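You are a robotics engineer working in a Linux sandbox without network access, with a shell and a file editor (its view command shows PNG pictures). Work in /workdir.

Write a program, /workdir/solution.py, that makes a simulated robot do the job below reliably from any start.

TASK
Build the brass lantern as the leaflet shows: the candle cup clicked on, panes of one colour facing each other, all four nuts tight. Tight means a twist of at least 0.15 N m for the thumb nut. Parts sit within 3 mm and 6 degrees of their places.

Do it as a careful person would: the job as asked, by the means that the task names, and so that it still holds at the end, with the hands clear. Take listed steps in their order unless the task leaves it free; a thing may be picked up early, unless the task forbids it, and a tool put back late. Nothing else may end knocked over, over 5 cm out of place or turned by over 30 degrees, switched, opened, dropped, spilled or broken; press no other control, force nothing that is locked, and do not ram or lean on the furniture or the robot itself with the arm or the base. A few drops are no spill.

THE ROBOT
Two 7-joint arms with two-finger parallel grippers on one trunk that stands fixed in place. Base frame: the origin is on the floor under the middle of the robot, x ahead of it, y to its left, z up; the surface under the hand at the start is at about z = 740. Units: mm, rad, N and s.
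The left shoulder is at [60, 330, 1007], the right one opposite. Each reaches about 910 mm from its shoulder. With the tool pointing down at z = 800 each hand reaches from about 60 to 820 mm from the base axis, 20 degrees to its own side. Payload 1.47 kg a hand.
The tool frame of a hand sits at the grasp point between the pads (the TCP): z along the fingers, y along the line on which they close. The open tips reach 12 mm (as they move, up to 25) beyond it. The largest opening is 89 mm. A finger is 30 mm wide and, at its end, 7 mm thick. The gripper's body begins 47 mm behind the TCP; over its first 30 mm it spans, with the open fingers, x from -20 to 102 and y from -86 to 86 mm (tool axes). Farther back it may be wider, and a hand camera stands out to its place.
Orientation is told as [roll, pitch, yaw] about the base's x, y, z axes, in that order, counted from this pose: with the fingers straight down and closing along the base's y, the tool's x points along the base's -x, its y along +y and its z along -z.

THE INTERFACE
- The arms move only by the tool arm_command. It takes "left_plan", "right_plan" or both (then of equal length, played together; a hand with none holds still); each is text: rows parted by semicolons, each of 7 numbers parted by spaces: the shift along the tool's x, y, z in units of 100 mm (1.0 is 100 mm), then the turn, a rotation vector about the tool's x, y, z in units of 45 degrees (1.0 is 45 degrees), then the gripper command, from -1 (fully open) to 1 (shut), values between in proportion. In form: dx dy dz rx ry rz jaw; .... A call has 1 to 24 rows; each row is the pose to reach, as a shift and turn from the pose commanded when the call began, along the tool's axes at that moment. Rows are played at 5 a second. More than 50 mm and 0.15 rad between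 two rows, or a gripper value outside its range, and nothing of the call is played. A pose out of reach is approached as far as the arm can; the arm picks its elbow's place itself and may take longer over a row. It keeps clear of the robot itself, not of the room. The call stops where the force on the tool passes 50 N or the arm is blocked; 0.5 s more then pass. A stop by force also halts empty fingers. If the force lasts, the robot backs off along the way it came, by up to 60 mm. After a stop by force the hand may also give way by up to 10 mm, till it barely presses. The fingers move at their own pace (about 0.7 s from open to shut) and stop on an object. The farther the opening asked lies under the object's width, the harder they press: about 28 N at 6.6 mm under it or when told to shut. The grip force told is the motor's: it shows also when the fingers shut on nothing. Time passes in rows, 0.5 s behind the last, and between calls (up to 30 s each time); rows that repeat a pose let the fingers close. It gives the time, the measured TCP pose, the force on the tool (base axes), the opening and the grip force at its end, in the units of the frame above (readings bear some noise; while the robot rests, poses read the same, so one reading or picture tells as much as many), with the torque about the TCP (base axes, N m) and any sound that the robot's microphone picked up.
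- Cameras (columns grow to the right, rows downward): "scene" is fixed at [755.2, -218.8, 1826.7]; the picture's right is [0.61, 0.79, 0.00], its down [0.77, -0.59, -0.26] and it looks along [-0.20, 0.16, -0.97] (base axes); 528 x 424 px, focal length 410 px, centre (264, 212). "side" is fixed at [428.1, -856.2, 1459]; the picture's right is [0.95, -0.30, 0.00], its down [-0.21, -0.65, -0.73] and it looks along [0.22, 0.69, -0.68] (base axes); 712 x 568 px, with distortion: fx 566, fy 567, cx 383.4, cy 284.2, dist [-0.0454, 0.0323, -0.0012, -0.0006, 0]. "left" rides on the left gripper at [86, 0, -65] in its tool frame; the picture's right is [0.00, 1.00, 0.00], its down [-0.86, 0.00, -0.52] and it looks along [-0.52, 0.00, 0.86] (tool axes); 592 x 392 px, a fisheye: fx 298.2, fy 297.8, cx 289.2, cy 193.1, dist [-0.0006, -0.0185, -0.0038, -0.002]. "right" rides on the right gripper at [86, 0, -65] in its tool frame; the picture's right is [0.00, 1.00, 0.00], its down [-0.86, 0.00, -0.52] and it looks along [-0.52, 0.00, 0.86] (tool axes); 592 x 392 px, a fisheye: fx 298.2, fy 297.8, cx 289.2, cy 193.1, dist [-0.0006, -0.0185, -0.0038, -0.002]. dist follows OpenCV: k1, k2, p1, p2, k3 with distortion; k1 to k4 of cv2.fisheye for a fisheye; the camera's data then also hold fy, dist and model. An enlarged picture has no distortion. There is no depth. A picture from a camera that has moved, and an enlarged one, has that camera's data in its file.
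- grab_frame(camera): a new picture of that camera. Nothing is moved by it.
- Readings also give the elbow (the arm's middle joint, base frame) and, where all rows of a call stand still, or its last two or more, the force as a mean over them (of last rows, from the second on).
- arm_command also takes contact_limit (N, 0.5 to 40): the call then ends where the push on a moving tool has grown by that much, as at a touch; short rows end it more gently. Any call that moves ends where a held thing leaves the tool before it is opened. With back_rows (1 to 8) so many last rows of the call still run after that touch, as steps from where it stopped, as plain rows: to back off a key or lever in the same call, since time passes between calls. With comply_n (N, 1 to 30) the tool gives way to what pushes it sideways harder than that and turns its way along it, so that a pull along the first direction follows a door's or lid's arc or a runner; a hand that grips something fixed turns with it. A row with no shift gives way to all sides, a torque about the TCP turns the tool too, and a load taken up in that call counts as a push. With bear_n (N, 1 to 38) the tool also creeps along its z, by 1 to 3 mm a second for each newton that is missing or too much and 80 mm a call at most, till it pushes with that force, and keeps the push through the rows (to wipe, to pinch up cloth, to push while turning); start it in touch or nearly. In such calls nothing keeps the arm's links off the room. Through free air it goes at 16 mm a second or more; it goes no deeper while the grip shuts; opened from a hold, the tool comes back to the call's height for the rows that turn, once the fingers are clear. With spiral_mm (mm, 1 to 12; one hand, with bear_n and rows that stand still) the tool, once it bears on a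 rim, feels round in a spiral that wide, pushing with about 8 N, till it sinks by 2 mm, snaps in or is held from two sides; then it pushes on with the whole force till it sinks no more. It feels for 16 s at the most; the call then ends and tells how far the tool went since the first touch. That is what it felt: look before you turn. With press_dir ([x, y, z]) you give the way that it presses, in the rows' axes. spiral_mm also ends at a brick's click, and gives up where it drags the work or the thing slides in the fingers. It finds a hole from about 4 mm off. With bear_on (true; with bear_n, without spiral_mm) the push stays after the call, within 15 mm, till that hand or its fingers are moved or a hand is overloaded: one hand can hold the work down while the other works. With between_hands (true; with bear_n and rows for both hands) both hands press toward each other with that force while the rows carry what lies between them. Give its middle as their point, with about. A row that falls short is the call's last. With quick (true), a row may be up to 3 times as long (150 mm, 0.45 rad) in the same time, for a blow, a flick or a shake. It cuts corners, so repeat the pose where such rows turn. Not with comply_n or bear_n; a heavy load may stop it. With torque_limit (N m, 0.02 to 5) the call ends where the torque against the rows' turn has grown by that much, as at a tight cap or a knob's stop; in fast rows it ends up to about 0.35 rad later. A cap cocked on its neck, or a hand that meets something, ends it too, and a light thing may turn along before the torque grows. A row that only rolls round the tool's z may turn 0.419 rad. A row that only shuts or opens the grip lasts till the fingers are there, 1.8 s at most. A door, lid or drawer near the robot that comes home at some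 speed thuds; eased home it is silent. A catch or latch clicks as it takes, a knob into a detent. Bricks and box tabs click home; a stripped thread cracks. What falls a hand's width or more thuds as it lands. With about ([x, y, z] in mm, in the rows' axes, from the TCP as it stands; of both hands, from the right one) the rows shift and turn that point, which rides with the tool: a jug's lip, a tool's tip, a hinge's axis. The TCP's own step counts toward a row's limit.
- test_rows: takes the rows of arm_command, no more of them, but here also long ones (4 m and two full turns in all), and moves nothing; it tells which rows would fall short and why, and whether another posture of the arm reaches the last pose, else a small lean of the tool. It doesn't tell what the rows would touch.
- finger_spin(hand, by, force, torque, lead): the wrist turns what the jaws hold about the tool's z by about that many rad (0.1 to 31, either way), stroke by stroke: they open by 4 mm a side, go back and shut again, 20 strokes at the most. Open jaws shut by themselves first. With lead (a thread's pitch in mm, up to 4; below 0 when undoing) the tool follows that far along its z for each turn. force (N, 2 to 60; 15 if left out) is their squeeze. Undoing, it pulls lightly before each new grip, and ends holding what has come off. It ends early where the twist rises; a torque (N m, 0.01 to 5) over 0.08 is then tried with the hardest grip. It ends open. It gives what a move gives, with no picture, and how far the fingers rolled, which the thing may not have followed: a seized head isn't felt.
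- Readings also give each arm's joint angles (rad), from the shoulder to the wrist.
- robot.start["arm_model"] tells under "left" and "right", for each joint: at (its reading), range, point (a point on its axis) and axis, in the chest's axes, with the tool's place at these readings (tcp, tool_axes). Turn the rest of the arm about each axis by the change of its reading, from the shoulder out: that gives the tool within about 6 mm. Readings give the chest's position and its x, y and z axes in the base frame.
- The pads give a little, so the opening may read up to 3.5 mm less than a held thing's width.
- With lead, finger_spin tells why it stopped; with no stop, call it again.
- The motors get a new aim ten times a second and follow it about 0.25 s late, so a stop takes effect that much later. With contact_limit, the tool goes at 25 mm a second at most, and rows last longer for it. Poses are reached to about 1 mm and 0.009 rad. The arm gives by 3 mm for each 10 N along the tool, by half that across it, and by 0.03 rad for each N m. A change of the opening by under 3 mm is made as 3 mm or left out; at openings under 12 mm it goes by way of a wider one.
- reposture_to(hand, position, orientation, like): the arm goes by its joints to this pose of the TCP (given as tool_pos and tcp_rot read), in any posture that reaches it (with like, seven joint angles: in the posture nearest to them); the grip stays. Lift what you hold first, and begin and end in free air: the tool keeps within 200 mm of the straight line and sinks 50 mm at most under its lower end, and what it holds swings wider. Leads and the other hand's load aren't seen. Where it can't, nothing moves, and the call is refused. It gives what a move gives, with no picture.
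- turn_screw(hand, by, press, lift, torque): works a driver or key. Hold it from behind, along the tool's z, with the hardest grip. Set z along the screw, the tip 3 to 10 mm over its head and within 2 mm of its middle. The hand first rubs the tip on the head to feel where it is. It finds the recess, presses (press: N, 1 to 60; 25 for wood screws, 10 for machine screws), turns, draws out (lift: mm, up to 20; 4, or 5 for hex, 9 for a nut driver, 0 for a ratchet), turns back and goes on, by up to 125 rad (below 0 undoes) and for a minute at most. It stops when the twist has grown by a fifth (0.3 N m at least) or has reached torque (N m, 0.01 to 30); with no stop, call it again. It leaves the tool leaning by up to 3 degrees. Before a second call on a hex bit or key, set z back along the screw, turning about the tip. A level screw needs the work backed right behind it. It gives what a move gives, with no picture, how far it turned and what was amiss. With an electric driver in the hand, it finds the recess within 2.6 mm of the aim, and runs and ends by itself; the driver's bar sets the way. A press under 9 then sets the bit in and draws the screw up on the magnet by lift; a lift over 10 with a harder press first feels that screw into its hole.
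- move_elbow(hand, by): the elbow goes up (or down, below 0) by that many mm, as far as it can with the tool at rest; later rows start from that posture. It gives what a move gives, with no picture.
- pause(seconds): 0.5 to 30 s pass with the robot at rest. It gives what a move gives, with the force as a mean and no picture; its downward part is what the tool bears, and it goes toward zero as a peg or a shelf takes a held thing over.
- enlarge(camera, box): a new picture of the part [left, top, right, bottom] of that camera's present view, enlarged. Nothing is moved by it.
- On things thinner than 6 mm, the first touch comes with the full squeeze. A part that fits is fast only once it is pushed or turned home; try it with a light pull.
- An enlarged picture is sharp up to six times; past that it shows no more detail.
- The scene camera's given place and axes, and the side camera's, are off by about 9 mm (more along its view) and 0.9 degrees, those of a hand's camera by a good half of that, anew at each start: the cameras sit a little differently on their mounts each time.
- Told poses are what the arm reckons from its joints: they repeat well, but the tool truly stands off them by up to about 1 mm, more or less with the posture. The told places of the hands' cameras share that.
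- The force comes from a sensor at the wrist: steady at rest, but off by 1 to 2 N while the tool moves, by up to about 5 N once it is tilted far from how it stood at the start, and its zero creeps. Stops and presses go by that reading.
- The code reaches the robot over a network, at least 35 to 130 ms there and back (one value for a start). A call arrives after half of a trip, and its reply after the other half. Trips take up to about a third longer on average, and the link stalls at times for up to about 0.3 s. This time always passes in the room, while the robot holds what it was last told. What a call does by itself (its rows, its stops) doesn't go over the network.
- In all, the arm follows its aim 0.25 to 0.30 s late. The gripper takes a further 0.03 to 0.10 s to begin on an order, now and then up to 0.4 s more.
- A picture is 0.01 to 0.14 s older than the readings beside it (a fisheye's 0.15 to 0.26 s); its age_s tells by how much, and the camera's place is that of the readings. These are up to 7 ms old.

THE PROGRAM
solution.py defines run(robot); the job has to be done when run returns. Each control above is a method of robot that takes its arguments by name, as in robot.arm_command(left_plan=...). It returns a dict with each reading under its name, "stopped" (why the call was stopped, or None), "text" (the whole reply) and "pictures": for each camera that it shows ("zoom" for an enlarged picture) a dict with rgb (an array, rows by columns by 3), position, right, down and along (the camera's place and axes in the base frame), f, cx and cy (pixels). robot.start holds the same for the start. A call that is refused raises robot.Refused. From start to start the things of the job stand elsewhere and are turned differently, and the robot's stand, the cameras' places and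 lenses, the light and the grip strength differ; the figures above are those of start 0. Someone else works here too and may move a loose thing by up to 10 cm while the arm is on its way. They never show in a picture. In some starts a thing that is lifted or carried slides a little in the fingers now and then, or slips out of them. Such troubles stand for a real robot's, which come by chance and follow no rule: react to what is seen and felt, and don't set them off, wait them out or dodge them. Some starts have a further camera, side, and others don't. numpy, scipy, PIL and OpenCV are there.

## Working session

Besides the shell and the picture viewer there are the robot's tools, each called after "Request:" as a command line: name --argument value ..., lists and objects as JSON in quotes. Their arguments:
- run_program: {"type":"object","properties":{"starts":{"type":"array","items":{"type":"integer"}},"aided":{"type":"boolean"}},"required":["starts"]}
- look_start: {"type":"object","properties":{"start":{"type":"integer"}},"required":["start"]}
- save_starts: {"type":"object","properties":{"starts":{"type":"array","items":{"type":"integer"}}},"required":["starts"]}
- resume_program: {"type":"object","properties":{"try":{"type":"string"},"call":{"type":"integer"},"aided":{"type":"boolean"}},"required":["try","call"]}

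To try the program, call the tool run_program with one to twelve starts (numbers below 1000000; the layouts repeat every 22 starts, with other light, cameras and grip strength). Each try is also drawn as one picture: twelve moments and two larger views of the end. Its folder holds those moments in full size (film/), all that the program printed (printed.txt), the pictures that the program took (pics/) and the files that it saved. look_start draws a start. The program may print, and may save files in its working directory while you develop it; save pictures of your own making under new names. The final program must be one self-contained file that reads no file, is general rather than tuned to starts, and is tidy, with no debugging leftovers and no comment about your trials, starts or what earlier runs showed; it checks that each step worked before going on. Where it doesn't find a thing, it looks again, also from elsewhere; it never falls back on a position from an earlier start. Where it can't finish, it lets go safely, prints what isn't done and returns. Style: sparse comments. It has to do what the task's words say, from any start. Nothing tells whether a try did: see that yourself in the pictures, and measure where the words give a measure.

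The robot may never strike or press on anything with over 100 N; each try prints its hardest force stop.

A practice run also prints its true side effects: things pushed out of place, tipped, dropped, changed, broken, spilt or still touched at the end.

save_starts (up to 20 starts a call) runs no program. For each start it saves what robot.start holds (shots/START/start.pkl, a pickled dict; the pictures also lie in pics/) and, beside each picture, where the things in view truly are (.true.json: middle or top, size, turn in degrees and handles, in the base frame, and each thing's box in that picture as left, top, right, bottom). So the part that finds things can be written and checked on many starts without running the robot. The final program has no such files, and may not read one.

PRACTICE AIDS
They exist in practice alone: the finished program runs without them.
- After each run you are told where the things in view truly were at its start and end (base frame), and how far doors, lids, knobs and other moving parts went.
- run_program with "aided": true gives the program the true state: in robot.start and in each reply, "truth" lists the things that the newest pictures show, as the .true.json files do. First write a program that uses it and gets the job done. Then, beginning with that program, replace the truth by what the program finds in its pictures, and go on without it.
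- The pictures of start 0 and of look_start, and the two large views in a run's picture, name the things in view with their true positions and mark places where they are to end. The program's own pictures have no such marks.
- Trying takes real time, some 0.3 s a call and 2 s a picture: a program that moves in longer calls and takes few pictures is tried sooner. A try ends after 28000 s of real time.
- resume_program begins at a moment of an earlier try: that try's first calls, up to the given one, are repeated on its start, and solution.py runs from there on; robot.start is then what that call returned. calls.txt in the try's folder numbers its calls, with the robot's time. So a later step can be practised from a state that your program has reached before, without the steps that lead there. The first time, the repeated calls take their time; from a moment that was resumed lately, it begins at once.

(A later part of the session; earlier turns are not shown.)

```bash
cd /workdir; sed -n 420,800p src/h_job.py
```

```text
        room = np.zeros(len(heights))
        for height in np.unique(heights):
            tree = cKDTree(points[points[:, 2] > height + 5, :2])
            room[heights == height] = tree.query(self.places[heights == height, :2])[0]
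        return room

    def discomfort(self, part, hands):
        """How badly each place on the table suits the part, and whether it is flat, free and in reach."""
        heights = ground(self.places, self.parts)
        size = part.shape.radius + 10
        flat = np.all([ground(self.places + step, self.parts) == heights for step in polygon(size, 0, 8)], 0)
        track = np.linspace(self.foot.pose[:2, 3], self.site, 8)
        room = np.minimum(self.free_room(part, heights), cKDTree(track).query(self.places[:, :2])[0] - 95)
        far = np.min([norm((self.places - hand.shoulder)[:, :2], axis=1) for hand in hands], 0)
        cost = (2 * np.maximum(abs(far - 590) - 50, 0) + norm(self.places - part.middle, axis=1) / 4
                + 3 * np.maximum(size + 50 - room, 0) + 5 * np.maximum(size + 35 - self.margins, 0))
        return cost, flat & (room > min(size, 50)) & (self.margins > min(size, 50)) & (far < 690)

    def spots(self, part, hands):
        """A few places from which one of the hands can take the part."""
        cost, usable = self.discomfort(part, hands)
        found = []
        while len(found) < 5 and usable.any():
            place = self.places[usable][cost[usable].argmin()]
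            found.append(np.r_[place[:2], ground([place], self.parts)])
            usable &= norm(self.places - place, axis=1) > 40
        return found

    def ready(self, part, pose, hands):
        """Whether a hand could reach in over the end of the lying part, as it must to stand it up."""
        axis = pose[:3, 0 if part.kind in SHEETS else 2]
        place = apply(pose, part.shape.middle if part.kind in SHEETS else HOLDS[part.kind][0].place[:3, 3])
        picks = [tool_pose(place + 25 * Z, heading(axis) + flip, 50 * DEG * np.cross(Z, axis)) for flip in (0, np.pi)]
        opening = 88 if part.kind in SHEETS else 40
        return any(min(hand.strain(T) for hand in hands) < 1.5 and clearance(gripper_shape(opening), T, self.besides(part)) > 8
                   for T in picks)

    def havens(self, part, hands):
        """Groups of poses, with their costs, in which the part can be left for one of the hands; the best first."""
        spots = list(enumerate(self.spots(part, hands)))
        if part.kind in SHEETS:
            others = [other for other in self.besides(part) if other.kind not in TRAYS]
            slots = [(slot, min(norm(slot[:3, 3] - hand.shoulder) for hand in hands) / 200) for slot in self.slots
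                     if clearance(SHAPES["pane"], shift(z=14) @ slot, others) > 6]
            yield [(pose, cost) for slot, cost in slots for pose in alike(part.kind, slot)]
            yield [(slot @ turn(Z, face) @ shift(z=44) @ turn(Y, end * np.pi / 2) @ frame(-part.shape.middle), cost)
                   for slot, cost in slots for face in (0, np.pi) for end in (1, -1)]
        else:
            yield [(frame(spot) @ resting(part, 0, yaw), 0.1 * rank) for rank, spot in spots for yaw in range(0, 360, 15)]
        lying = [(frame(spot) @ resting(part, 90, yaw), 0.1 * rank) for rank, spot in spots for yaw in range(0, 360, 20)]
        lying = [(pose, cost + 2 * (not self.ready(part, pose, hands))) for pose, cost in lying]
        for drop in (0, 6):
            yield [(shift(z=drop) @ pose @ turn(Z, roll), cost) for pose, cost in lying for roll in (0, np.pi)]

    def set_aside(self, part, hands):
        def choose():
            for group in filter(None, self.havens(part, hands)):
                targets, extra = zip(*group)
                way = self.easiest(part, targets, (28,), extra=extra)
                if way:
                    return way
            raise NoWay(f"the {part.kind} can't be gripped", part)

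        hand, target = self.take(part, choose)
        self.lift(hand)
        self.travel(hand, shift(z=28) @ target @ hand.grasp.pose)
        view = hand.picture(np.vstack([part.corners, part.at(target).corners]), 20)
        self.sight_load([view], hand)
        slotted = part.kind in SHEETS and abs(target[2, 1]) < 0.5
        if slotted:
            target = frame(self.nudge(hand)) @ self.sight_rack(view, target) @ target
        self.check(hand, hand.move(shift(z=20) @ target @ hand.grasp.pose))
        if self.sink(hand, hand.aim[2, 3] - 24, (4, 18), 4 + 3 * slotted) > 11:
            self.misses += 1
            raise Mishap(f"the {part.kind} met something on its way down")
        self.let_go(hand)
        part.propped, self.misses = slotted and target[2, 2] < 0.5, 0

    def shove(self, part):
        """Pushes a part that the fingers can't get round towards the open."""
        costs, tree = self.discomfort(part, self.hands)[0], cKDTree(self.places[:, :2])
        options = []
        for hand, first, step, strain in pushes(self.hands, part, self.parts):
            place = tree.query((part.middle + step)[:2])[1]
            if self.margins[place] > 45:
                options.append((strain + costs[place] / 40 + 0.3 * self.tries * RANDOM.random(), hand, first, step))
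        if not options:
            raise Mishap(f"the {part.kind} can't be gripped or pushed", part)
        _, hand, first, step = min(options, key=lambda option: option[0])
        hand.width = 0
        self.travel(hand, shift(z=40) @ first)
        if self.feel(hand, first, (0, 15), 3) < 6:
            hand.move(frame(step + 6 * unit(step) + 0.3 * Z) @ hand.aim, stride=8, contact_limit=8)
        self.withdraw(hand)
        raise Mishap(f"the {part.kind} had to be pushed free", part)

    def nudge(self, hand):
        """A small level shift, another one after each miss."""
        return hand.aim[:3, :2] @ NUDGES[self.misses % len(NUDGES)] * [1, 1, 0]

    # ------------------------------------------------------------ building

    def secure_nuts(self):
        """Moves the nuts that lie on the brink of the board, from where they could roll off the table."""
        self.put_down()
        for nut in sorted(self.loose("nut"), key=lambda nut: nut.middle[0]):
            under = ground(nut.middle + polygon(14, 0, 8), self.parts)
            if np.ptp(under) > 0 and nut.middle[2] > TABLE + 17 and nut.pose[2, 2] < 0.95:
                with suppress(NoWay):
                    self.set_aside(nut, self.hands)

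    def choose_site(self):
        """The place for the foot that both arms reach best."""
        far = np.max([norm((self.places - hand.shoulder)[:, :2], axis=1) for hand in self.hands], 0)
        room = self.free_room(self.foot, self.places[:, 2]) * (ground(self.places, self.parts) == TABLE)
        cost = far + 10 * np.maximum(82 - self.margins, 0) + 12 * np.maximum(110 - room, 0)
        self.site = self.places[cost.argmin(), :2]

    def fetch_foot(self):
        """Slides the foot to its site by a rod."""
        foot = self.foot
        for _ in range(4):
            way = np.r_[self.site - foot.pose[:2, 3], 0]
            if norm(way) < 15:
                return
            rod = max(RODS, key=lambda rod: foot.pose[:3, :2] @ rod @ way)
            lead = foot.pose[:3, :2] @ rod
            angle = wrap(heading(lead) - heading(way))
            swung = 2 * np.arctan(np.tan(angle / 2) * np.exp(-norm(way) / 200)) - angle
            pull = frame(way + rot(Z * swung) @ lead - lead)
            options = []
            for hand, quarter, pitch in product(self.hands, range(4), (0, 10, 20, 30)):
                grasp = tool_pose((*rod, 124), quarter * np.pi / 2) @ turn(Y, pitch * DEG) @ shift(z=-12)
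                T = foot.pose @ grasp
                cost = sum(hand.strain(P) for P in (T, T @ shift(z=-80), pull @ T)) + 0.1 * (hand.role != "working")
                options.append((cost, hand, grasp))
            _, hand, grasp = min(options, key=lambda option: option[0])
            hand.width = 30
            self.travel(hand, foot.pose @ grasp @ shift(z=-75))
            self.sight_lantern(hand.picture(foot.corners))
            self.check(hand, hand.move(foot.pose @ grasp @ shift(z=-55)))
            if self.feel(hand, foot.pose @ grasp, ()) > 4 or not 5 < hand.grip(0) < 9:
                raise Mishap("the fingers missed the rod", foot)
            stopped = hand.move(shift(z=1) @ pull @ hand.aim, stride=14)
            hand.grip(30)
            pivot = hand.pose @ inv(grasp) @ shift(*rod, 124)
            self.check(hand, hand.move(hand.aim @ shift(z=-75), still=2))
            view = hand.picture()
            guesses = [foot.at(shift(*pivot[:2, 3], TABLE) @ turn(Z, heading(foot.pose[:3, 0]) + extra * DEG) @ shift(*-rod))
                       for extra in range(-50, 51, 4)]
            foot.pose = likeliest(guesses, [view], self.besides(foot), (3, 2, 1)).pose
            self.sight_lantern(view)
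            self.check(hand, stopped)

    def height_over(self, part, seat):
        """How far over the seat the part is; infinite if it isn't in line with it."""
        offset = inv(self.foot.pose @ seat) @ part.pose
        return offset[2, 3] if norm(offset[:2, 3]) < 3 and offset[2, 2] > 0.99 else np.inf

    def measure(self, hand):
        """Measures the lantern and the load over it, from two sides."""
        part = hand.load
        points = np.vstack([part.corners, self.foot.corners])
        own, second = hand.picture(points, 12), self.second_view(hand, points)
        if part.kind == "roof":
            # The roof hides the lantern from its own hand, so it is the roof that ties the views together.
            self.sight_load([own], hand)
            seen = part.fit([second], self.built, (2, 2, 2, 0.3, 0.3, 0.3)).search(2).refine().pose
            second.pose = part.pose @ inv(seen) @ second.pose
            self.sight_lantern(own, second)
        else:
            self.sight_lantern(own)
            self.sight_load([own, self.tied(second)], hand)

    def line_up(self, hand, seat, depth):
        """Brings the load to just over the mouth of its seat."""
        def over(rise):
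            return self.foot.pose @ shift(z=rise) @ seat @ hand.grasp.pose

        self.travel(hand, over(OVER_RODS - seat[2, 3]))
        self.measure(hand)
        if seat[2, 3] + depth < POST_TOP_Z:
            self.check(hand, hand.move(over(OVER_RODS - seat[2, 3]), still=0))
            self.check(hand, hand.move(over(depth + 14), contact_limit=4, still=2))
            self.sight_lantern(hand.picture(self.foot.corners[self.foot.corners[:, 2] < TABLE + 40], 12))
        self.check(hand, hand.move(frame(self.nudge(hand)) @ over(depth + 7), stride=20))

    def thread(self, hand, seat, depth):
        """Starts a sheet into its grooves. A corner that catches turns it almost unfelt, so it is looked at."""
        self.sink(hand, hand.aim[2, 3] - 18, (4, 11), 7)
        self.measure(hand)
        corners = apply(inv(self.foot.pose @ seat) @ hand.load.pose, [(-42.5, 0, 0), (42.5, 0, 0)])
        if corners[:, 2].max() > depth - 3 or np.ptp(corners[:, 2]) > 5 or self.height_over(hand.load, seat) > depth:
            self.misses += 1
            raise Mishap(f"the {hand.load.kind} didn't enter its grooves")

    def lower(self, hand, seat, depth, gap):
        """Lowers the load into its seat, whose mouth is depth over it, or to the gap over it."""
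        home, kind = hand.pose[2, 3] - (hand.load.pose - self.foot.pose @ seat)[2, 3], hand.load.kind
        first = gap or {"nut": 5, "candle": 2}.get(kind, 4)
        for _ in range(4):
            short = first + self.sink(hand, home + first, (depth - first,), 20 if kind == "candle" else 12)
            if not first + 3 < short < depth - 4 or kind == "nut":
                break
            hand.move(frame(0.15 * hand.read("force") * [1, 1, 0] + 2 * Z) @ hand.aim, still=0)
        if short > depth - 4:
            self.misses += 1
            raise Mishap(f"the {kind} didn't go in")
        if not gap and short < 6:
            self.sink(hand, home - 5, (0, 8), 5)

    def click_on(self, hand):
        for force in (30, 38):
            hand.play([shift(z=-2 * k) @ hand.aim for k in range(1, 16)], contact_limit=force)
            if "snap" in self.readings["text"] or self.feel(hand, shift(z=7) @ hand.aim, (0, 5), 3) > 2:
                return
        raise Mishap("the cup didn't click on")

    def screw_down(self, hand, seat):
        lowest = (self.foot.pose @ seat)[2, 3] + 34
        hand.load, hand.width = None, hand.grasp.opening
        for _ in range(7):
            if hand.aim[2, 3] < lowest and hand.opening > hand.grasp.width + 4:
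                self.check(hand, hand.move(shift(z=lowest + 2 - hand.aim[2, 3]) @ hand.aim))
            if "twist" in (hand.act("finger_spin", by=16, lead=PITCH, torque=TWIST)["stopped"] or ""):
                return True
        return False

    def confirm(self, hand, part, seat):
        """Looks whether the part is in its seat, and how far down."""
        points = np.vstack([part.corners, self.foot.corners])
        views = [] if part.kind == "roof" else [hand.picture(points, 12)]
        views = [self.tied(view) for view in views + [self.second_view(hand, points)]]
        entry, height = HEIGHTS[part.kind]
        fits = [part.at(self.foot.pose @ shift(z=rise) @ seat).fit(views, self.besides(part), (0.5, 0.5, 1.5, 0.3, 0.3, 1))
                for rise in np.arange(0, entry - height - 2, 4)]
        best = fits[0].search(1, 200).refine()
        if best.score < 0.45 or part.kind == "nut":
            best = max([best] + [fit.search(1, 200).refine() for fit in fits[1:]], key=lambda fit: fit.score)
        if best.score > 0.25:
            part.seat, part.rise = seat, max((best.pose - self.foot.pose @ seat)[2, 3], 0)
            part.pose = self.foot.pose @ shift(z=part.rise) @ seat
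        return best.score > 0.25

    def candidates(self):
        """The parts that could go in next, the most urgent first."""
        begun = [part for part in self.built if not part.home]
        if self.carrier or begun:
            return [self.carrier.load] if self.carrier else begun
        wanted = {step[:2] for step in self.due}
        if not any(self.loose(*sort) for sort in wanted):
            self.search([])
        return sorted((part for sort in wanted for part in self.loose(*sort)),
                      key=lambda part: (not part.propped, min(norm(part.middle - hand.shoulder) for hand in self.hands)))

    def fetch(self, part, seats, gap):
        """Takes the part by a grasp that lets it go into its seat, after setting it down another way if need be."""
        def choose():
            base = self.foot.pose @ shift(z=gap)
            way = self.easiest(part, [base @ seat for seat in seats], (OVER_RODS - seats[0][2, 3] - gap,),
                               allowed=from_above if part.kind == "nut" else lambda poses: poses[:, 2, 2] < -0.7)
            if not way:
                raise NoWay(f"the {part.kind} can't be taken to its place", part)
            return way[0], way[1], inv(base) @ way[2]

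        for _ in range(3):
            try:
                return self.take(part, choose)
            except NoWay:
                if part.seat is not None:
                    raise
                top = self.foot.pose @ tool_pose((*seats[0][:2, 3], OVER_RODS + 2 * part.shape.middle[2] + 10), 0)
                hands = sorted(self.hands, key=lambda hand: -hand.posture(top)[0])
                self.set_aside(part, hands if hands[1].posture(top)[0] > 15 else hands[:1])
        return self.take(part, choose)

    def put_in(self, part, seats):
        """Takes the part into its seat as far as one grasp allows; tells whether it is home."""
        kind, depth = part.kind, HEIGHTS[part.kind][0] - seats[0][2, 3]
        begun = part.seat is not None
        # With a safe grip on a panel the hand would meet the candle, so the panel slides the last of its way alone.
        gap = 8 * (kind == "panel" and not begun)
        hand, seat = self.fetch(part, [part.seat] if begun else seats, gap)
        if not begun:
            self.lift(hand)
            self.line_up(hand, seat, depth)
            if kind in SHEETS:
                self.thread(hand, seat, depth)
        self.lower(hand, seat, depth, gap)
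        if kind == "cup":
            self.click_on(hand)
        fast = kind != "nut" or self.screw_down(hand, seat)
        self.let_go(hand)
        if not self.confirm(hand, part, seat):
            raise Mishap(f"the {kind} is not in its place", part)
        part.home = fast and part.rise < 2
        return part.home

    def fit_next(self):
        parts = self.candidates()
        for part in parts:
            step = next(step for step in self.due if step.colour == part.colour and (part.seat is None or fills(part, step)))
            try:
                if not any(self.put_in(part, seats_of(step)) for _ in range(2)):
                    raise Mishap(f"the {part.kind} is not home")
                part.rise = 0.0
                return
            except NoWay:
                if self.carrier or part.seat is not None:
                    raise
        if not parts:
            raise Mishap(f"no {self.due[0].kind} is to be found")
        self.shove(parts[self.tries % len(parts)])

    def recover(self, mishap):
        for hand in sorted(self.hands, key=lambda hand: hand.role == "working"):
            if hand.role == "watching" and self.tries > 2:
                self.park(hand)
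            if hand.role == "working":
                if not hand.load and hand.width == 0:
                    hand.grip(hand.grasp.opening if hand.grasp else 30)
                self.withdraw(hand)
        part = mishap.part
        if part:
            views = self.look_round(part.middle)
            if part.kind in HEIGHTS and part in self.besides(self.carrier and self.carrier.load):
                self.parts.remove(part)
            self.register(Survey(views, WORK_AREA), True)
            if self.lacking(part.kind, part.colour):
                self.search(views)

    def persist(self, step, *arguments):
        """Does the step, and tries again after each mishap."""
        trouble, self.misses = None, 0
        for self.tries in range(14):
            try:
                if trouble:
                    self.recover(trouble)
                return step(*arguments)
            except Mishap as mishap:
                trouble = mishap
        raise trouble

    def build(self):
        self.take_stock()
        if not self.loose("foot"):
            raise Mishap("the foot is not to be found")
        self.choose_site()
        self.persist(self.secure_nuts)
        self.persist(self.fetch_foot)
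        while self.undone:
            self.persist(self.fit_next)

    def put_down(self):
        if self.carrier:
            self.set_aside(self.carrier.load, self.hands)

    def stand_clear(self):
        for hand in sorted(self.hands, key=lambda hand: hand.role != "working"):
            self.park(hand)


def from_above(poses):
    return (poses[:, 2, 2] < -0.998) & (poses[:, 2, 3] > 31) & (abs(poses[:, :2, 3]).max(1) < 2.5)


def run(robot):
    builder = Builder(robot)
    for stage in (builder.build, lambda: builder.persist(builder.put_down), lambda: builder.persist(builder.stand_clear)):
        try:
            stage()
        except (Mishap, robot.Refused) as trouble:
            print(f"Gave up: {trouble}.")
    left = [step.kind for step in builder.undone]
    print(f"Not fitted: {', '.join(left)}." if left else "The lantern is built.")
```

```bash
cd /workdir; cat dev/build.sh; for f in dbg trace e5 e6 e7 e8 inject ed off; do echo "--- $f"; cat dev/$f.py; done
```

```text
#!/bin/bash
cd /workdir; if [ -n "$1" ]; then cat src/*.py dev/dbg.py dev/trace.py dev/$1.py > solution.py; else cat src/*.py > solution.py; fi; python3 -m py_compile solution.py && wc -l solution.py
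--- dbg

# ---- development hooks
import pickle as _pk, time as _tm, json as _js
_LOG=open('log.txt','w',buffering=1); _T0=_tm.time()
def log(*a): print(*a,file=_LOG)
def r1(v,n=1): return np.round(np.asarray(v,float),n).tolist()
def pstr(T): return '%s R%s'%(r1(T[:3,3]),r1(rotvec(T)/DEG))
_call=Hand.call
NCALL=[0]
def _logged(self,control,**k):
    r=_call(self,control,**k); NCALL[0]+=1
    if control in('enlarge','grab_frame'):
        return r
    extra={a:b for a,b in k.items() if not a.endswith('_plan') and a!='hand'}
    n=k.get(self.name+'_plan','').count(';')+1
    tail=[l[:16] if 'as was asked' in l and k.get('contact_limit') else l[:400] for l in r['text'].split('\n') if not l.startswith(('time','left_','right_','chest','left joints','right joints','truth','stops so far'))]
    log('  #%d %.0fs/%.0f %s %s n%d %s -> %s F%s T%s op%s/%s q%s %s'%(NCALL[0],r.get('time',0),_tm.time()-_T0,self.name[0],control[:5],n,extra or '',r1(self.read('tool_pos')),r1(self.read('force')),r1(self.read('torque'),2),self.opening,self.read('gripper_force'),r1(self.read('joint angles')),tail or ''))
    return r
Hand.call=_logged
def draw(view,items,others=(),name=None):
    im=view.rgb[...,::-1].copy()
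    for k,(shape,pose) in enumerate(items):
        e=Edges(view,shape,pose,[o for o in others if o[0] is not shape],500)
        for u in e.pixels: cv2.circle(im,(int(u[0]*16),int(u[1]*16)),10,[(0,255,0),(255,0,255),(0,255,255)][k%3],-1,cv2.LINE_AA,4)
    if name: cv2.imwrite('d%03d_%s.jpg'%(NCALL[0],name),im,[1,92])
    return im
def truth(readings,name): return [t for t in readings['truth'] if t['name']==name]
def tpose(t): return shift(*t['centre'][:2],t['foot_top_z'][0])@turn(Z,t['yaw']*DEG)
_play=Hand.play
def _pl(self,poses,**k):
    r=_play(self,poses,**k); m=self.pose; g=poses[-1]
    _LOG.seek(_LOG.tell()-1); log(' e%s%s'%(r1(m[:3,3]-g[:3,3]),r1(rotvec(m@inv(g))/DEG,2))); return r
Hand.play=_pl
--- trace

# ---- tracing
import traceback as _tb
_refine=Fit.refine
LASTFIT=[]
def _ref(self,*a,**k):
    r=_refine(self,*a,**k); LASTFIT.append(self); del LASTFIT[:-40]; return r
Fit.refine=_ref
_pic=Hand.picture
VIEWS=[]; PICLOG=open('views.txt','w',buffering=1)
def _p(self,*a,**k):
    v=_pic(self,*a,**k); v.n=NCALL[0]; VIEWS.append(v); del VIEWS[:-3]; print(NCALL[0],self.name,self.opening,file=PICLOG); return v
Hand.picture=_p
def _wrap(cls,name,after):
    f=getattr(cls,name)
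    def g(self,*a,**k):
        t=_tm.time(); before=after(self,'pre',a,None)
        try: r=f(self,*a,**k)
        except Mishap as e:
            log('  !!',name,e); after(self,'fail',a,before); raise
        after(self,'post',a,(before,r,_tm.time()-t)); return r
    setattr(cls,name,g)
def tnear(b,part):
    tt=[t for t in b.readings.get('truth',[]) if KIND.get(t['name'])==part.kind]
    if not tt: return ''
    t=min(tt,key=lambda t:norm(t['centre']-part.middle)); return 'truth d%s yaw %s tilt %s z%s'%(r1(part.middle-t['centre']),t['yaw'],t['tilt'],t['foot_top_z'])
KIND={'lantern foot':'foot','short candle':'candle','corner post':'post','pierced panel':'panel','orange pane':'pane','blue pane':'pane','domed roof':'roof','candle cup':'cup'}
def listing(b):
    for p in b.parts:
        if p.seat is None: log('    P',p.kind,p.colour,'propped'*p.propped,r1(p.middle),'%.2f'%p.score,'tilt %.0f'%(np.arccos(np.clip(p.pose[2,2],-1,1))/DEG),tnear(b,p))
    log('    missing',[(s.kind,s.colour,b.lacking(s.kind,s.colour)) for s in b.missing()])
def _sight(b,when,a,x):
    hand,part=a[:2]
    if when=='pre': return part.pose
    log('  sight',part.kind,pstr(part.pose),'scores',[round(float(f.score),2) for f in LASTFIT[-(4 if part.kind=='nut' else 1):]],tnear(b,part))
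    draw(VIEWS[-1],[(part.shape,part.pose)],[(p.shape,p.pose) for p in b.parts if p is not part],part.kind)
_wrap(Builder,'sight',_sight)
def _lant(b,when,a,x):
    if when=='pre': return b.foot.pose
    f=LASTFIT[-1]; loads=[(h.load.shape,h.load.pose) for h in b.hands if h.load]
    log('  lantern',pstr(f.pose),'score %.2f'%f.score,'step',r1(f.step[:3]),r1(f.step[3:]/DEG,2),tnear(b,b.foot))
    it=[(f.shape,f.pose)]
    if f.score<0.45:
      for k,v in enumerate(a[0]): draw(v,it,it+loads,'lantern%d'%k)
_wrap(Builder,'lantern_in',_lant)
def _load(b,when,a,x):
    views,hand=a
    if when=='pre': return hand.in_hand
    f=max(LASTFIT[-2:],key=lambda f:f.score+0.05*(f is LASTFIT[-2])); log('  load score',[round(float(f.score),2) for f in LASTFIT[-2:]],'step',r1(f.step[:3],2),r1(f.step[3:]/DEG,2),'doubt',r1(f.doubt[:3],2),r1(f.doubt[3:]/DEG,2))
    for k,v in enumerate(views): draw(v,[(f.shape,f.pose)],[],'load%d'%k)
_wrap(Builder,'sight_load',_load)
def _conf(b,when,a,x):
    hand,part,seat=a
    if when=='pre': return
    fs=[f for f in LASTFIT if f.shape is part.shape and f.views[-1] is VIEWS[-1]]
    if not fs: return
    f=max(fs,key=lambda f:f.score)
    log('  confirm',part.kind,[round(float(f.score),2) for f in fs[:8]],'best %.2f'%f.score,pstr(inv(b.foot.pose@seat)@f.pose),'n',[len(e.index) for e,_ in f.edges(500)],tnear(b,part))
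    for k,v in enumerate(f.views): draw(v,[(f.shape,f.pose)],f.others,'confirm%d'%k)
_wrap(Builder,'confirm',_conf)
def _res(name):
    def h(b,when,a,x):
        if when=='post': log('  %s ->'%name,x[1] if name!='take' else (x[1][0].name,pstr(x[1][0].in_hand)),'%.1fs'%x[2])
    return h
def _meas(b,when,a,x):
    if when!='post': return
    part=a[0].load; tt=b.readings.get('truth',[])
    f=[t for t in tt if KIND.get(t['name'])=='foot']; p=[t for t in tt if KIND.get(t['name'])==part.kind]
    if f and p:
        t=min(p,key=lambda t:norm(t['centre']-part.middle)); d=(part.middle-b.foot.middle)-(np.array(t['centre'])-f[0]['centre'])
        log('  RELERR',part.kind,r1(d@np.array([unit(a[0].pose[:3,0]*[1,1,0]),unit(a[0].pose[:3,1]*[1,1,0]),Z]).T),'tilt',t['tilt'],'est %.1f'%(np.arccos(min(part.pose[2,2],1))/DEG))
_wrap(Builder,'measure',_meas)
def _rack(b,when,a,x):
    if when=='pre': return
    f=LASTFIT[-1]; log('  rack score %.2f'%f.score,'step',r1(f.step[:3]),r1(f.step[3:]/DEG,2),'doubt',r1(f.doubt[:3],2))
_wrap(Builder,'sight_rack',_rack)
for _n in ('feel','take','screw_down','thread','lower','shove','set_aside'): _wrap(Builder,_n,_res(_n))
def _reg(b,when,a,x):
    if when=='pre': save(b,'reg%d'%NCALL[0],[v.n for v in a[0].views])
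    else: log('  register',when,x and '%.1fs'%x[2]); listing(b)
_wrap(Builder,'register',_reg)
def _rec(b,when,a,x):
    if when=='pre':
        log('MISHAP',NCALL[0],'try',b.tries,a[0]); print('mishap',NCALL[0],'%.0fs'%b.readings.get('time',0),a[0]); MISHAP[:]=[a[0]]; save(b,'m%d'%NCALL[0])
MISHAP=[]
_wrap(Builder,'recover',_rec)
def _pers(b,when,a,x):
    if when=='pre': log('STEP',len(b.built),a[0].__name__,a[1:3]); save(b,'%s%d'%(a[0].__name__[:3],len(b.built)))
_wrap(Builder,'persist',_pers)
_plan=plan
def plan(hand,part,*a,**k):
    t=_tm.time(); r=_plan(hand,part,*a,**k)
    log('  plan',hand.name,part.kind,r1(part.middle),r and ('cost %.2f'%r[0],pstr(r[1].pose),r[1].opening,'pick',r1(hand.posture(part.pose@r[1].pose),2),r1((part.pose@r[1].pose)[:3,2],2),'place',r1(hand.posture(r[2]@r[1].pose),2),r1((r[2]@r[1].pose)[:3,2],2)),'%.1fs'%(_tm.time()-t)); return r
def _enc(b,v):
    if isinstance(v,Part): return ('PART',b.parts.index(v) if v in b.parts else None)
    if isinstance(v,Grasp): return ('GRASP',tuple(v))
    return v
def _dec(b,v):
    if isinstance(v,tuple) and len(v)==2 and isinstance(v[0],str):
        if v[0]=='PART': return None if v[1] is None else b.parts[v[1]]
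        if v[0]=='GRASP': return Grasp(*v[1])
    return v
def save(b,tag,extra=None):
    st={'parts':[{k:v for k,v in p.__dict__.items() if k!='shape'} for p in b.parts],'n':NCALL[0],'extra':extra,'truth':b.readings.get('truth'),
        'readings':{k:v for k,v in b.readings.items() if k!='pictures'},'mishap':MISHAP and (str(MISHAP[0]),_enc(b,MISHAP[0].part)),
        'more':{k:_enc(b,v) for k,v in b.__dict__.items() if k not in('parts','hands','readings','robot','refuted') and not callable(v)},
        'hands':[{k:_enc(b,v) for k,v in h.__dict__.items() if k not in('robot','readings')} for h in b.hands]}
    for h in st['hands']: h['camera']=dict(h['camera'],rgb=h['camera']['rgb'].shape)
    _pk.dump(st,open('st_%s.pkl'%tag,'wb')); log('=== saved',tag,'call',NCALL[0],'time',b.readings.get('time'),'real %.0f'%(_tm.time()-_T0),'cpu %.0f rss %d'%(_tm.process_time(),__import__('resource').getrusage(0).ru_maxrss/1024))
def restore(robot,f):
    st=_pk.load(open('/workdir/runs/'+f,'rb')); b=Builder.__new__(Builder); b.robot=robot; b.readings=dict(st['readings']); b.parts=[]
    if robot: b.readings.update(robot.start)
    b.refuted=[]
    for d in st['parts']: p=Part(d['kind'],d['colour']); p.__dict__.update(d); b.parts.append(p)
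    b.hands=[]
    for d in st['hands']:
        if 'lens' in d: d['camera']=d.pop('lens'); d['lenses']=[LENS]
        h=Hand.__new__(Hand); h.drift=1.0; h.__dict__.update({k:_dec(b,v) for k,v in d.items()}); h.robot=robot; h.readings=b.readings; b.hands.append(h)
        h.camera=dict(h.camera,rgb=np.zeros(h.camera['rgb'],np.uint8))
    NCALL[0]=st['n']; b.__dict__.update({k:_dec(b,v) for k,v in st['more'].items()})
    global ST; ST=st
    for p,d in zip(b.parts,st['parts']):
        if 'propped' not in d: p.propped=False
        if 'home' not in d: p.home=p.seat is not None
    if st['mishap']: MISHAP[:]=[Mishap(st['mishap'][0],_dec(b,st['mishap'][1]))]
    return b
--- e5
_run=run
def run(robot):
    try: _run(robot)
    except Exception as e:
        log(_tb.format_exc()); print(_tb.format_exc()[-500:])
--- e6
def _quick(self,hand,seat):
    hand.load,hand.width=None,hand.grasp.opening; return True
Builder.screw_down=_quick
_pi=Builder.put_in
def _pq(self,part,seats):
    r=_pi(self,part,seats)
    if part.kind=='nut':
        part.home=True; rise=part.rise; FAKE.append((part,rise)); return True
    return r
FAKE=[]
Builder.put_in=_pq
_fo=Builder.fit_next
def fit_next(self,*a):
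    _fo(self,*a)
    for p,r in FAKE: p.rise=r
Builder.fit_next=fit_next
_run=run
def run(robot):
    try: _run(robot)
    except Exception as e:
        log(_tb.format_exc()); print(_tb.format_exc()[-500:])
--- e7
def run(robot):
    try:
        b=restore(robot,'016_start7/st_m80.pkl'); h=b.hands[1]; part=h.load
        h.move(shift(z=15)@h.aim,still=2); A=h.aim
        for d in (0,.3,.6,.9,1.2,1.5,1.2,.9,.6,0):
            h.play([shift(d,0,0)@A]*2); p0=h.pose[:3,3]
            v=h.picture(b.foot.corners[b.foot.corners[:,2]<TABLE+40],12); T=Builder.lantern_in(b,[v])
            log('>> cmd',d,'read',r1(p0-A[:3,3],2),'after',r1(h.pose[:3,3]-A[:3,3],2),'cam',r1(v.tool[:3,3]-A[:3,3],2),'seen',r1(apply(inv(T),v.tool[:3,3])@b.foot.pose[:3,:3].T+b.foot.pose[:3,3]-A[:3,3],2))
        C=shift(566.2-A[0,3],-5.2-A[1,3],0)@A
        for d in ((0,0),(.7,0),(1.4,0),(2.2,0),(3.2,0),(-1.4,0),(-2.2,0),(0,1.4),(0,-1.4),(0,2.4)):
            h.move(shift(*d,-6)@C,still=2); f0=h.read('force'); t0=h.read('torque')
            s=b.sink(h,840,(10,),12); log('>> d',d,'short',r1(s),r1(h.pose[:3,3]),'F',r1(h.read('force')-f0))
            if s>2:
                h.play([shift(z=-3)@h.aim]*3); log('>>    pressed',r1(h.pose[:3,3]),'F',r1(h.read('force')-f0),'T',r1(h.read('torque')-t0,2))
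                h.play([shift(z=-3)@h.aim]*3); log('>>    pressed',r1(h.pose[:3,3]),'F',r1(h.read('force')-f0),'T',r1(h.read('torque')-t0,2))
            h.move(shift(z=858-h.aim[2,3])@h.aim,stride=8,still=2)
        v=h.picture(b.foot.corners); log('>>',b.readings['truth'][:3])
    except Exception as e:
        log(_tb.format_exc()); print(_tb.format_exc()[-500:])
--- e8
exec(open('/workdir/dev/inject.py').read())
import os
def run(robot):
  try:
    b=Builder(robot); rng=np.random.default_rng(int(os.getcwd().split('start')[-1]))
    b.take_stock(); b.choose_site(); b.persist(b.fetch_foot)
    TR={}
    todo=[('pane','blue',SIDES[0]),('post','dark',shift(*RODS[0])),('panel','brass',SIDES[1]),('candle','white',np.eye(4)),('pane','orange',SIDES[3]),('cup','brass',np.eye(4)),('panel','brass',SIDES[2]),('roof','brass',np.eye(4))]
    for i,(kind,colour,place) in enumerate(todo):
      try:
        c=b.loose(kind,colour)
        if not c: continue
        part=c[rng.integers(len(c))]; seats=alike(kind,shift(z=HEIGHTS[kind][1])@place)
        hand,seat=b.fetch(part,seats,0); goal=b.foot.pose@shift(z=OVER_RODS-seat[2,3])@seat@hand.grasp.pose
        DROP[0]=int(rng.integers(1,17)); log('DROP at row',DROP[0])
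        try:
            b.lift(hand); b.travel(hand,goal); hand.play([hand.aim]*20); b.check(hand)
        except Mishap as m: pass
        DROP[0]=None; hand.load=None; hand.grip(30); b.withdraw(hand); b.parts.remove(part); truth=[]
        _p0=Hand.picture
        def _p1(self,*a,**k):
            v=_p0(self,*a,**k); truth.extend(self.readings.get('truth',[])); return v
        Hand.picture=_p1
        views=b.look_round(part.middle); Hand.picture=_p0
        save(b,'drop%d'%i,dict(views=[v.n for v in views],kind=kind,colour=colour,at=part.middle,truth=truth))
        odd={tuple(t['centre']):t for t in truth if KIND.get(t['name'])==kind and t['name'].split()[0] in(colour,'corner','pierced','short','candle','domed') and all(norm(p.middle-t['centre'])>6 for p in b.parts)}
        print(kind,r1(part.middle,0),'->',[(t['centre'],t['yaw'],t['tilt'],t['foot_top_z']) for t in odd.values()][-2:])
      except Mishap as m:
        print(kind,'mishap',m); DROP[0]=None
        for h in b.hands:
            if h.load: b.parts.remove(h.load); h.load=None; h.grip(60)
        b.recover(Mishap(''))
  except Exception as e:
    log(_tb.format_exc()); print(_tb.format_exc()[-500:])
--- inject

# ---- injected drops (development only)
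_rows=Hand.rows
DROP=[None]
def _rw(self,poses):
    r=_rows(self,poses)
    if DROP[0] is not None and self.load:
        rows=r[self.name+'_plan'].split(';'); k=DROP[0]
        if k<len(rows):
            j=np.clip(1-2*(self.grasp.width+14)/WIDEST,-1,1)
            rows=rows[:k+4]; rows+=rows[-1:]*(k+4-len(rows)); n=len(rows)
            poses[:]=[poses[min(i,len(poses)-1)] for i in range(n)]
            rows=[' '.join(x.split()[:6]+['%.5f'%j]) if i>=k else x for i,x in enumerate(rows)]
            r={self.name+'_plan':';'.join(rows)}; DROP[0]=None; self.dropped=True
        else: DROP[0]-=len(rows)
    return r
Hand.rows=_rw
_play2=Hand.play
def _pl2(self,poses,**k):
    poses=list(poses); self.dropped=False; r=_play2(self,poses,**k)
    if self.dropped:
        log('  INJECTED drop of',self.load.kind,r1(self.pose[:3,3])); self.grip(0); return 'the held thing left the tool'
    return r
Hand.play=_pl2
--- ed
def sub(p,*pairs):
    p='/workdir/'+p; s=open(p).read()
    for a,b in pairs:
        assert s.count(a)==1,(p,a,s.count(a))
        s=s.replace(a,b)
    open(p,'w').write(s)
def between(p,a,b,new):
    p='/workdir/'+p; s=open(p).read(); i=s.index(a); j=s.index(b,i) if b else len(s)
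    open(p,'w').write(s[:i]+new+s[j:])
--- off
import glob,os,time,pickle,sys
src=''.join(open(f).read() for f in sorted(glob.glob('/workdir/src/*.py')))
os.chdir('/workdir/v')
exec(compile(src,'/workdir/v/all.py','exec')); open('/workdir/v/all.py','w').write(src)
exec(open('/workdir/dev/dbg0.py').read())
KIND={'lantern foot':'foot','short candle':'candle','corner post':'post','pierced panel':'panel','orange pane':'pane','blue pane':'pane','domed roof':'roof','candle cup':'cup'}
def load(run):
    pics,tr=pickle.load(open(f'/workdir/runs/{run}/survey.pkl','rb'))
    T={}
    for t in tr: T[(t['name'],*t['centre'])]=t
    f=f'/workdir/runs/{run}/mount.pkl'
    if not os.path.exists(f):
        m={}
        for h in pics:
            t0=time.time(); m[h]=calibrate([View(p,np.eye(4)) for p in pics[h]]); print(run,h,pstr(m[h]),round(time.time()-t0,1),'s')
        pickle.dump(m,open(f,'wb'))
    m=pickle.load(open(f,'rb'))
    return {h:[View(p,m[h]) for p in pics[h]] for h in pics},list(T.values())
RUNS=[os.path.basename(os.path.dirname(f)) for f in sorted(glob.glob('/workdir/runs/*/survey.pkl'))]
def rect(v,F,ra,rb,res,grid=10):
    A,B=np.meshgrid(np.arange(ra[0],ra[1],res),np.arange(rb[1],rb[0],-res))
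    u=v.project(apply(F,np.dstack([A,B,0*A]))).astype(np.float32)
    im=cv2.remap(v.rgb[...,::-1].copy(),u[...,0],u[...,1],cv2.INTER_CUBIC); o=im.copy()
    for x in np.arange(np.ceil(ra[0]/grid)*grid,ra[1],grid):
        c=int(round((x-ra[0])/res)); cv2.line(o,(c,0),(c,9999),(0,255,0))
        if round(x/grid)%2==0:
            for q in(im,o): cv2.putText(q,'%g'%x,(c+1,10),0,.35,(255,255,255))
    for y in np.arange(np.ceil(rb[0]/grid)*grid,rb[1],grid):
        c=int(round((rb[1]-y)/res)); cv2.line(o,(0,c),(9999,c),(0,255,0))
        if round(y/grid)%2==0:
            for q in(im,o): cv2.putText(q,'%g'%y,(1,c-1),0,.35,(255,255,255))
    return cv2.addWeighted(im,.8,o,.2,0)
def tile(ims,cols,out):
    H=max(i.shape[0] for i in ims);W=max(i.shape[1] for i in ims)
    o=np.zeros((H*((len(ims)+cols-1)//cols),W*cols,3),np.uint8)
    for k,i in enumerate(ims): o[k//cols*H:k//cols*H+i.shape[0],k%cols*W:k%cols*W+i.shape[1]]=i
    cv2.imwrite(out,o)
import json
class Stub: pass
_tr=open('/workdir/dev/trace.py').read(); import pickle as _pk; NCALL=[0]; MISHAP=[]
exec(_tr[_tr.index('def _enc'):])
def state(run,tag): return restore(None,f'{run}/st_{tag}.pkl')
def picfile(run,n):
    fs=[f for f in sorted(glob.glob(f'/workdir/runs/{run}/pics/*.png'),key=lambda f:int(f.split('/')[-1].split('_')[0])) if '/000_' not in f]
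    rows=[l.split() for l in open(f'/workdir/runs/{run}/views.txt')]
    return {int(r[0]):(f,r[1],float(r[2])) for r,f in zip(rows[::-1],fs[::-1])}[n]
def pic(run,n,b):
    f,name,opening=picfile(run,n); d=json.load(open(f[:-3]+'json')); d['rgb']=cv2.imread(f)[...,::-1].copy()
    for k in('position','right','down','along','dist'):
        if k in d: d[k]=np.array(d[k])
    hand=b.hands[name=='right']; v=View(d,hand.lens,hand.mount,opening,hand.table); v.n=n
    return v
def draw2(view,items,size=None,others=()):
    im=view.rgb[...,::-1].copy()
    for k,(shape,pose) in enumerate(items):
        for u in Edges(view,shape,pose,others,500).pixels: cv2.circle(im,(int(u[0]*16),int(u[1]*16)),10,[(0,255,0),(255,0,255)][k%2],-1,cv2.LINE_AA,4)
    return cv2.resize(im,(size,size*im.shape[0]//im.shape[1]),interpolation=cv2.INTER_AREA) if size else im
```

```bash
cd /workdir; free -m; grep -h "=== saved" runs/016_start*/log.txt | awk '{print $NF}' | sort -n | tail -3; grep -h "=== saved" runs/018_start*/log.txt | awk '{print $NF}' | sort -n | tail -3; df -h /workdir | tail -1; dev/build.sh e5
```

```text
               total        used        free      shared  buff/cache   available
Mem:            3984         355        3443          13         419        3629
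Swap:              0           0           0
523
523
523
364
366
370
/dev/vda        252G  4.0G   78G   5% /
2184 solution.py
```

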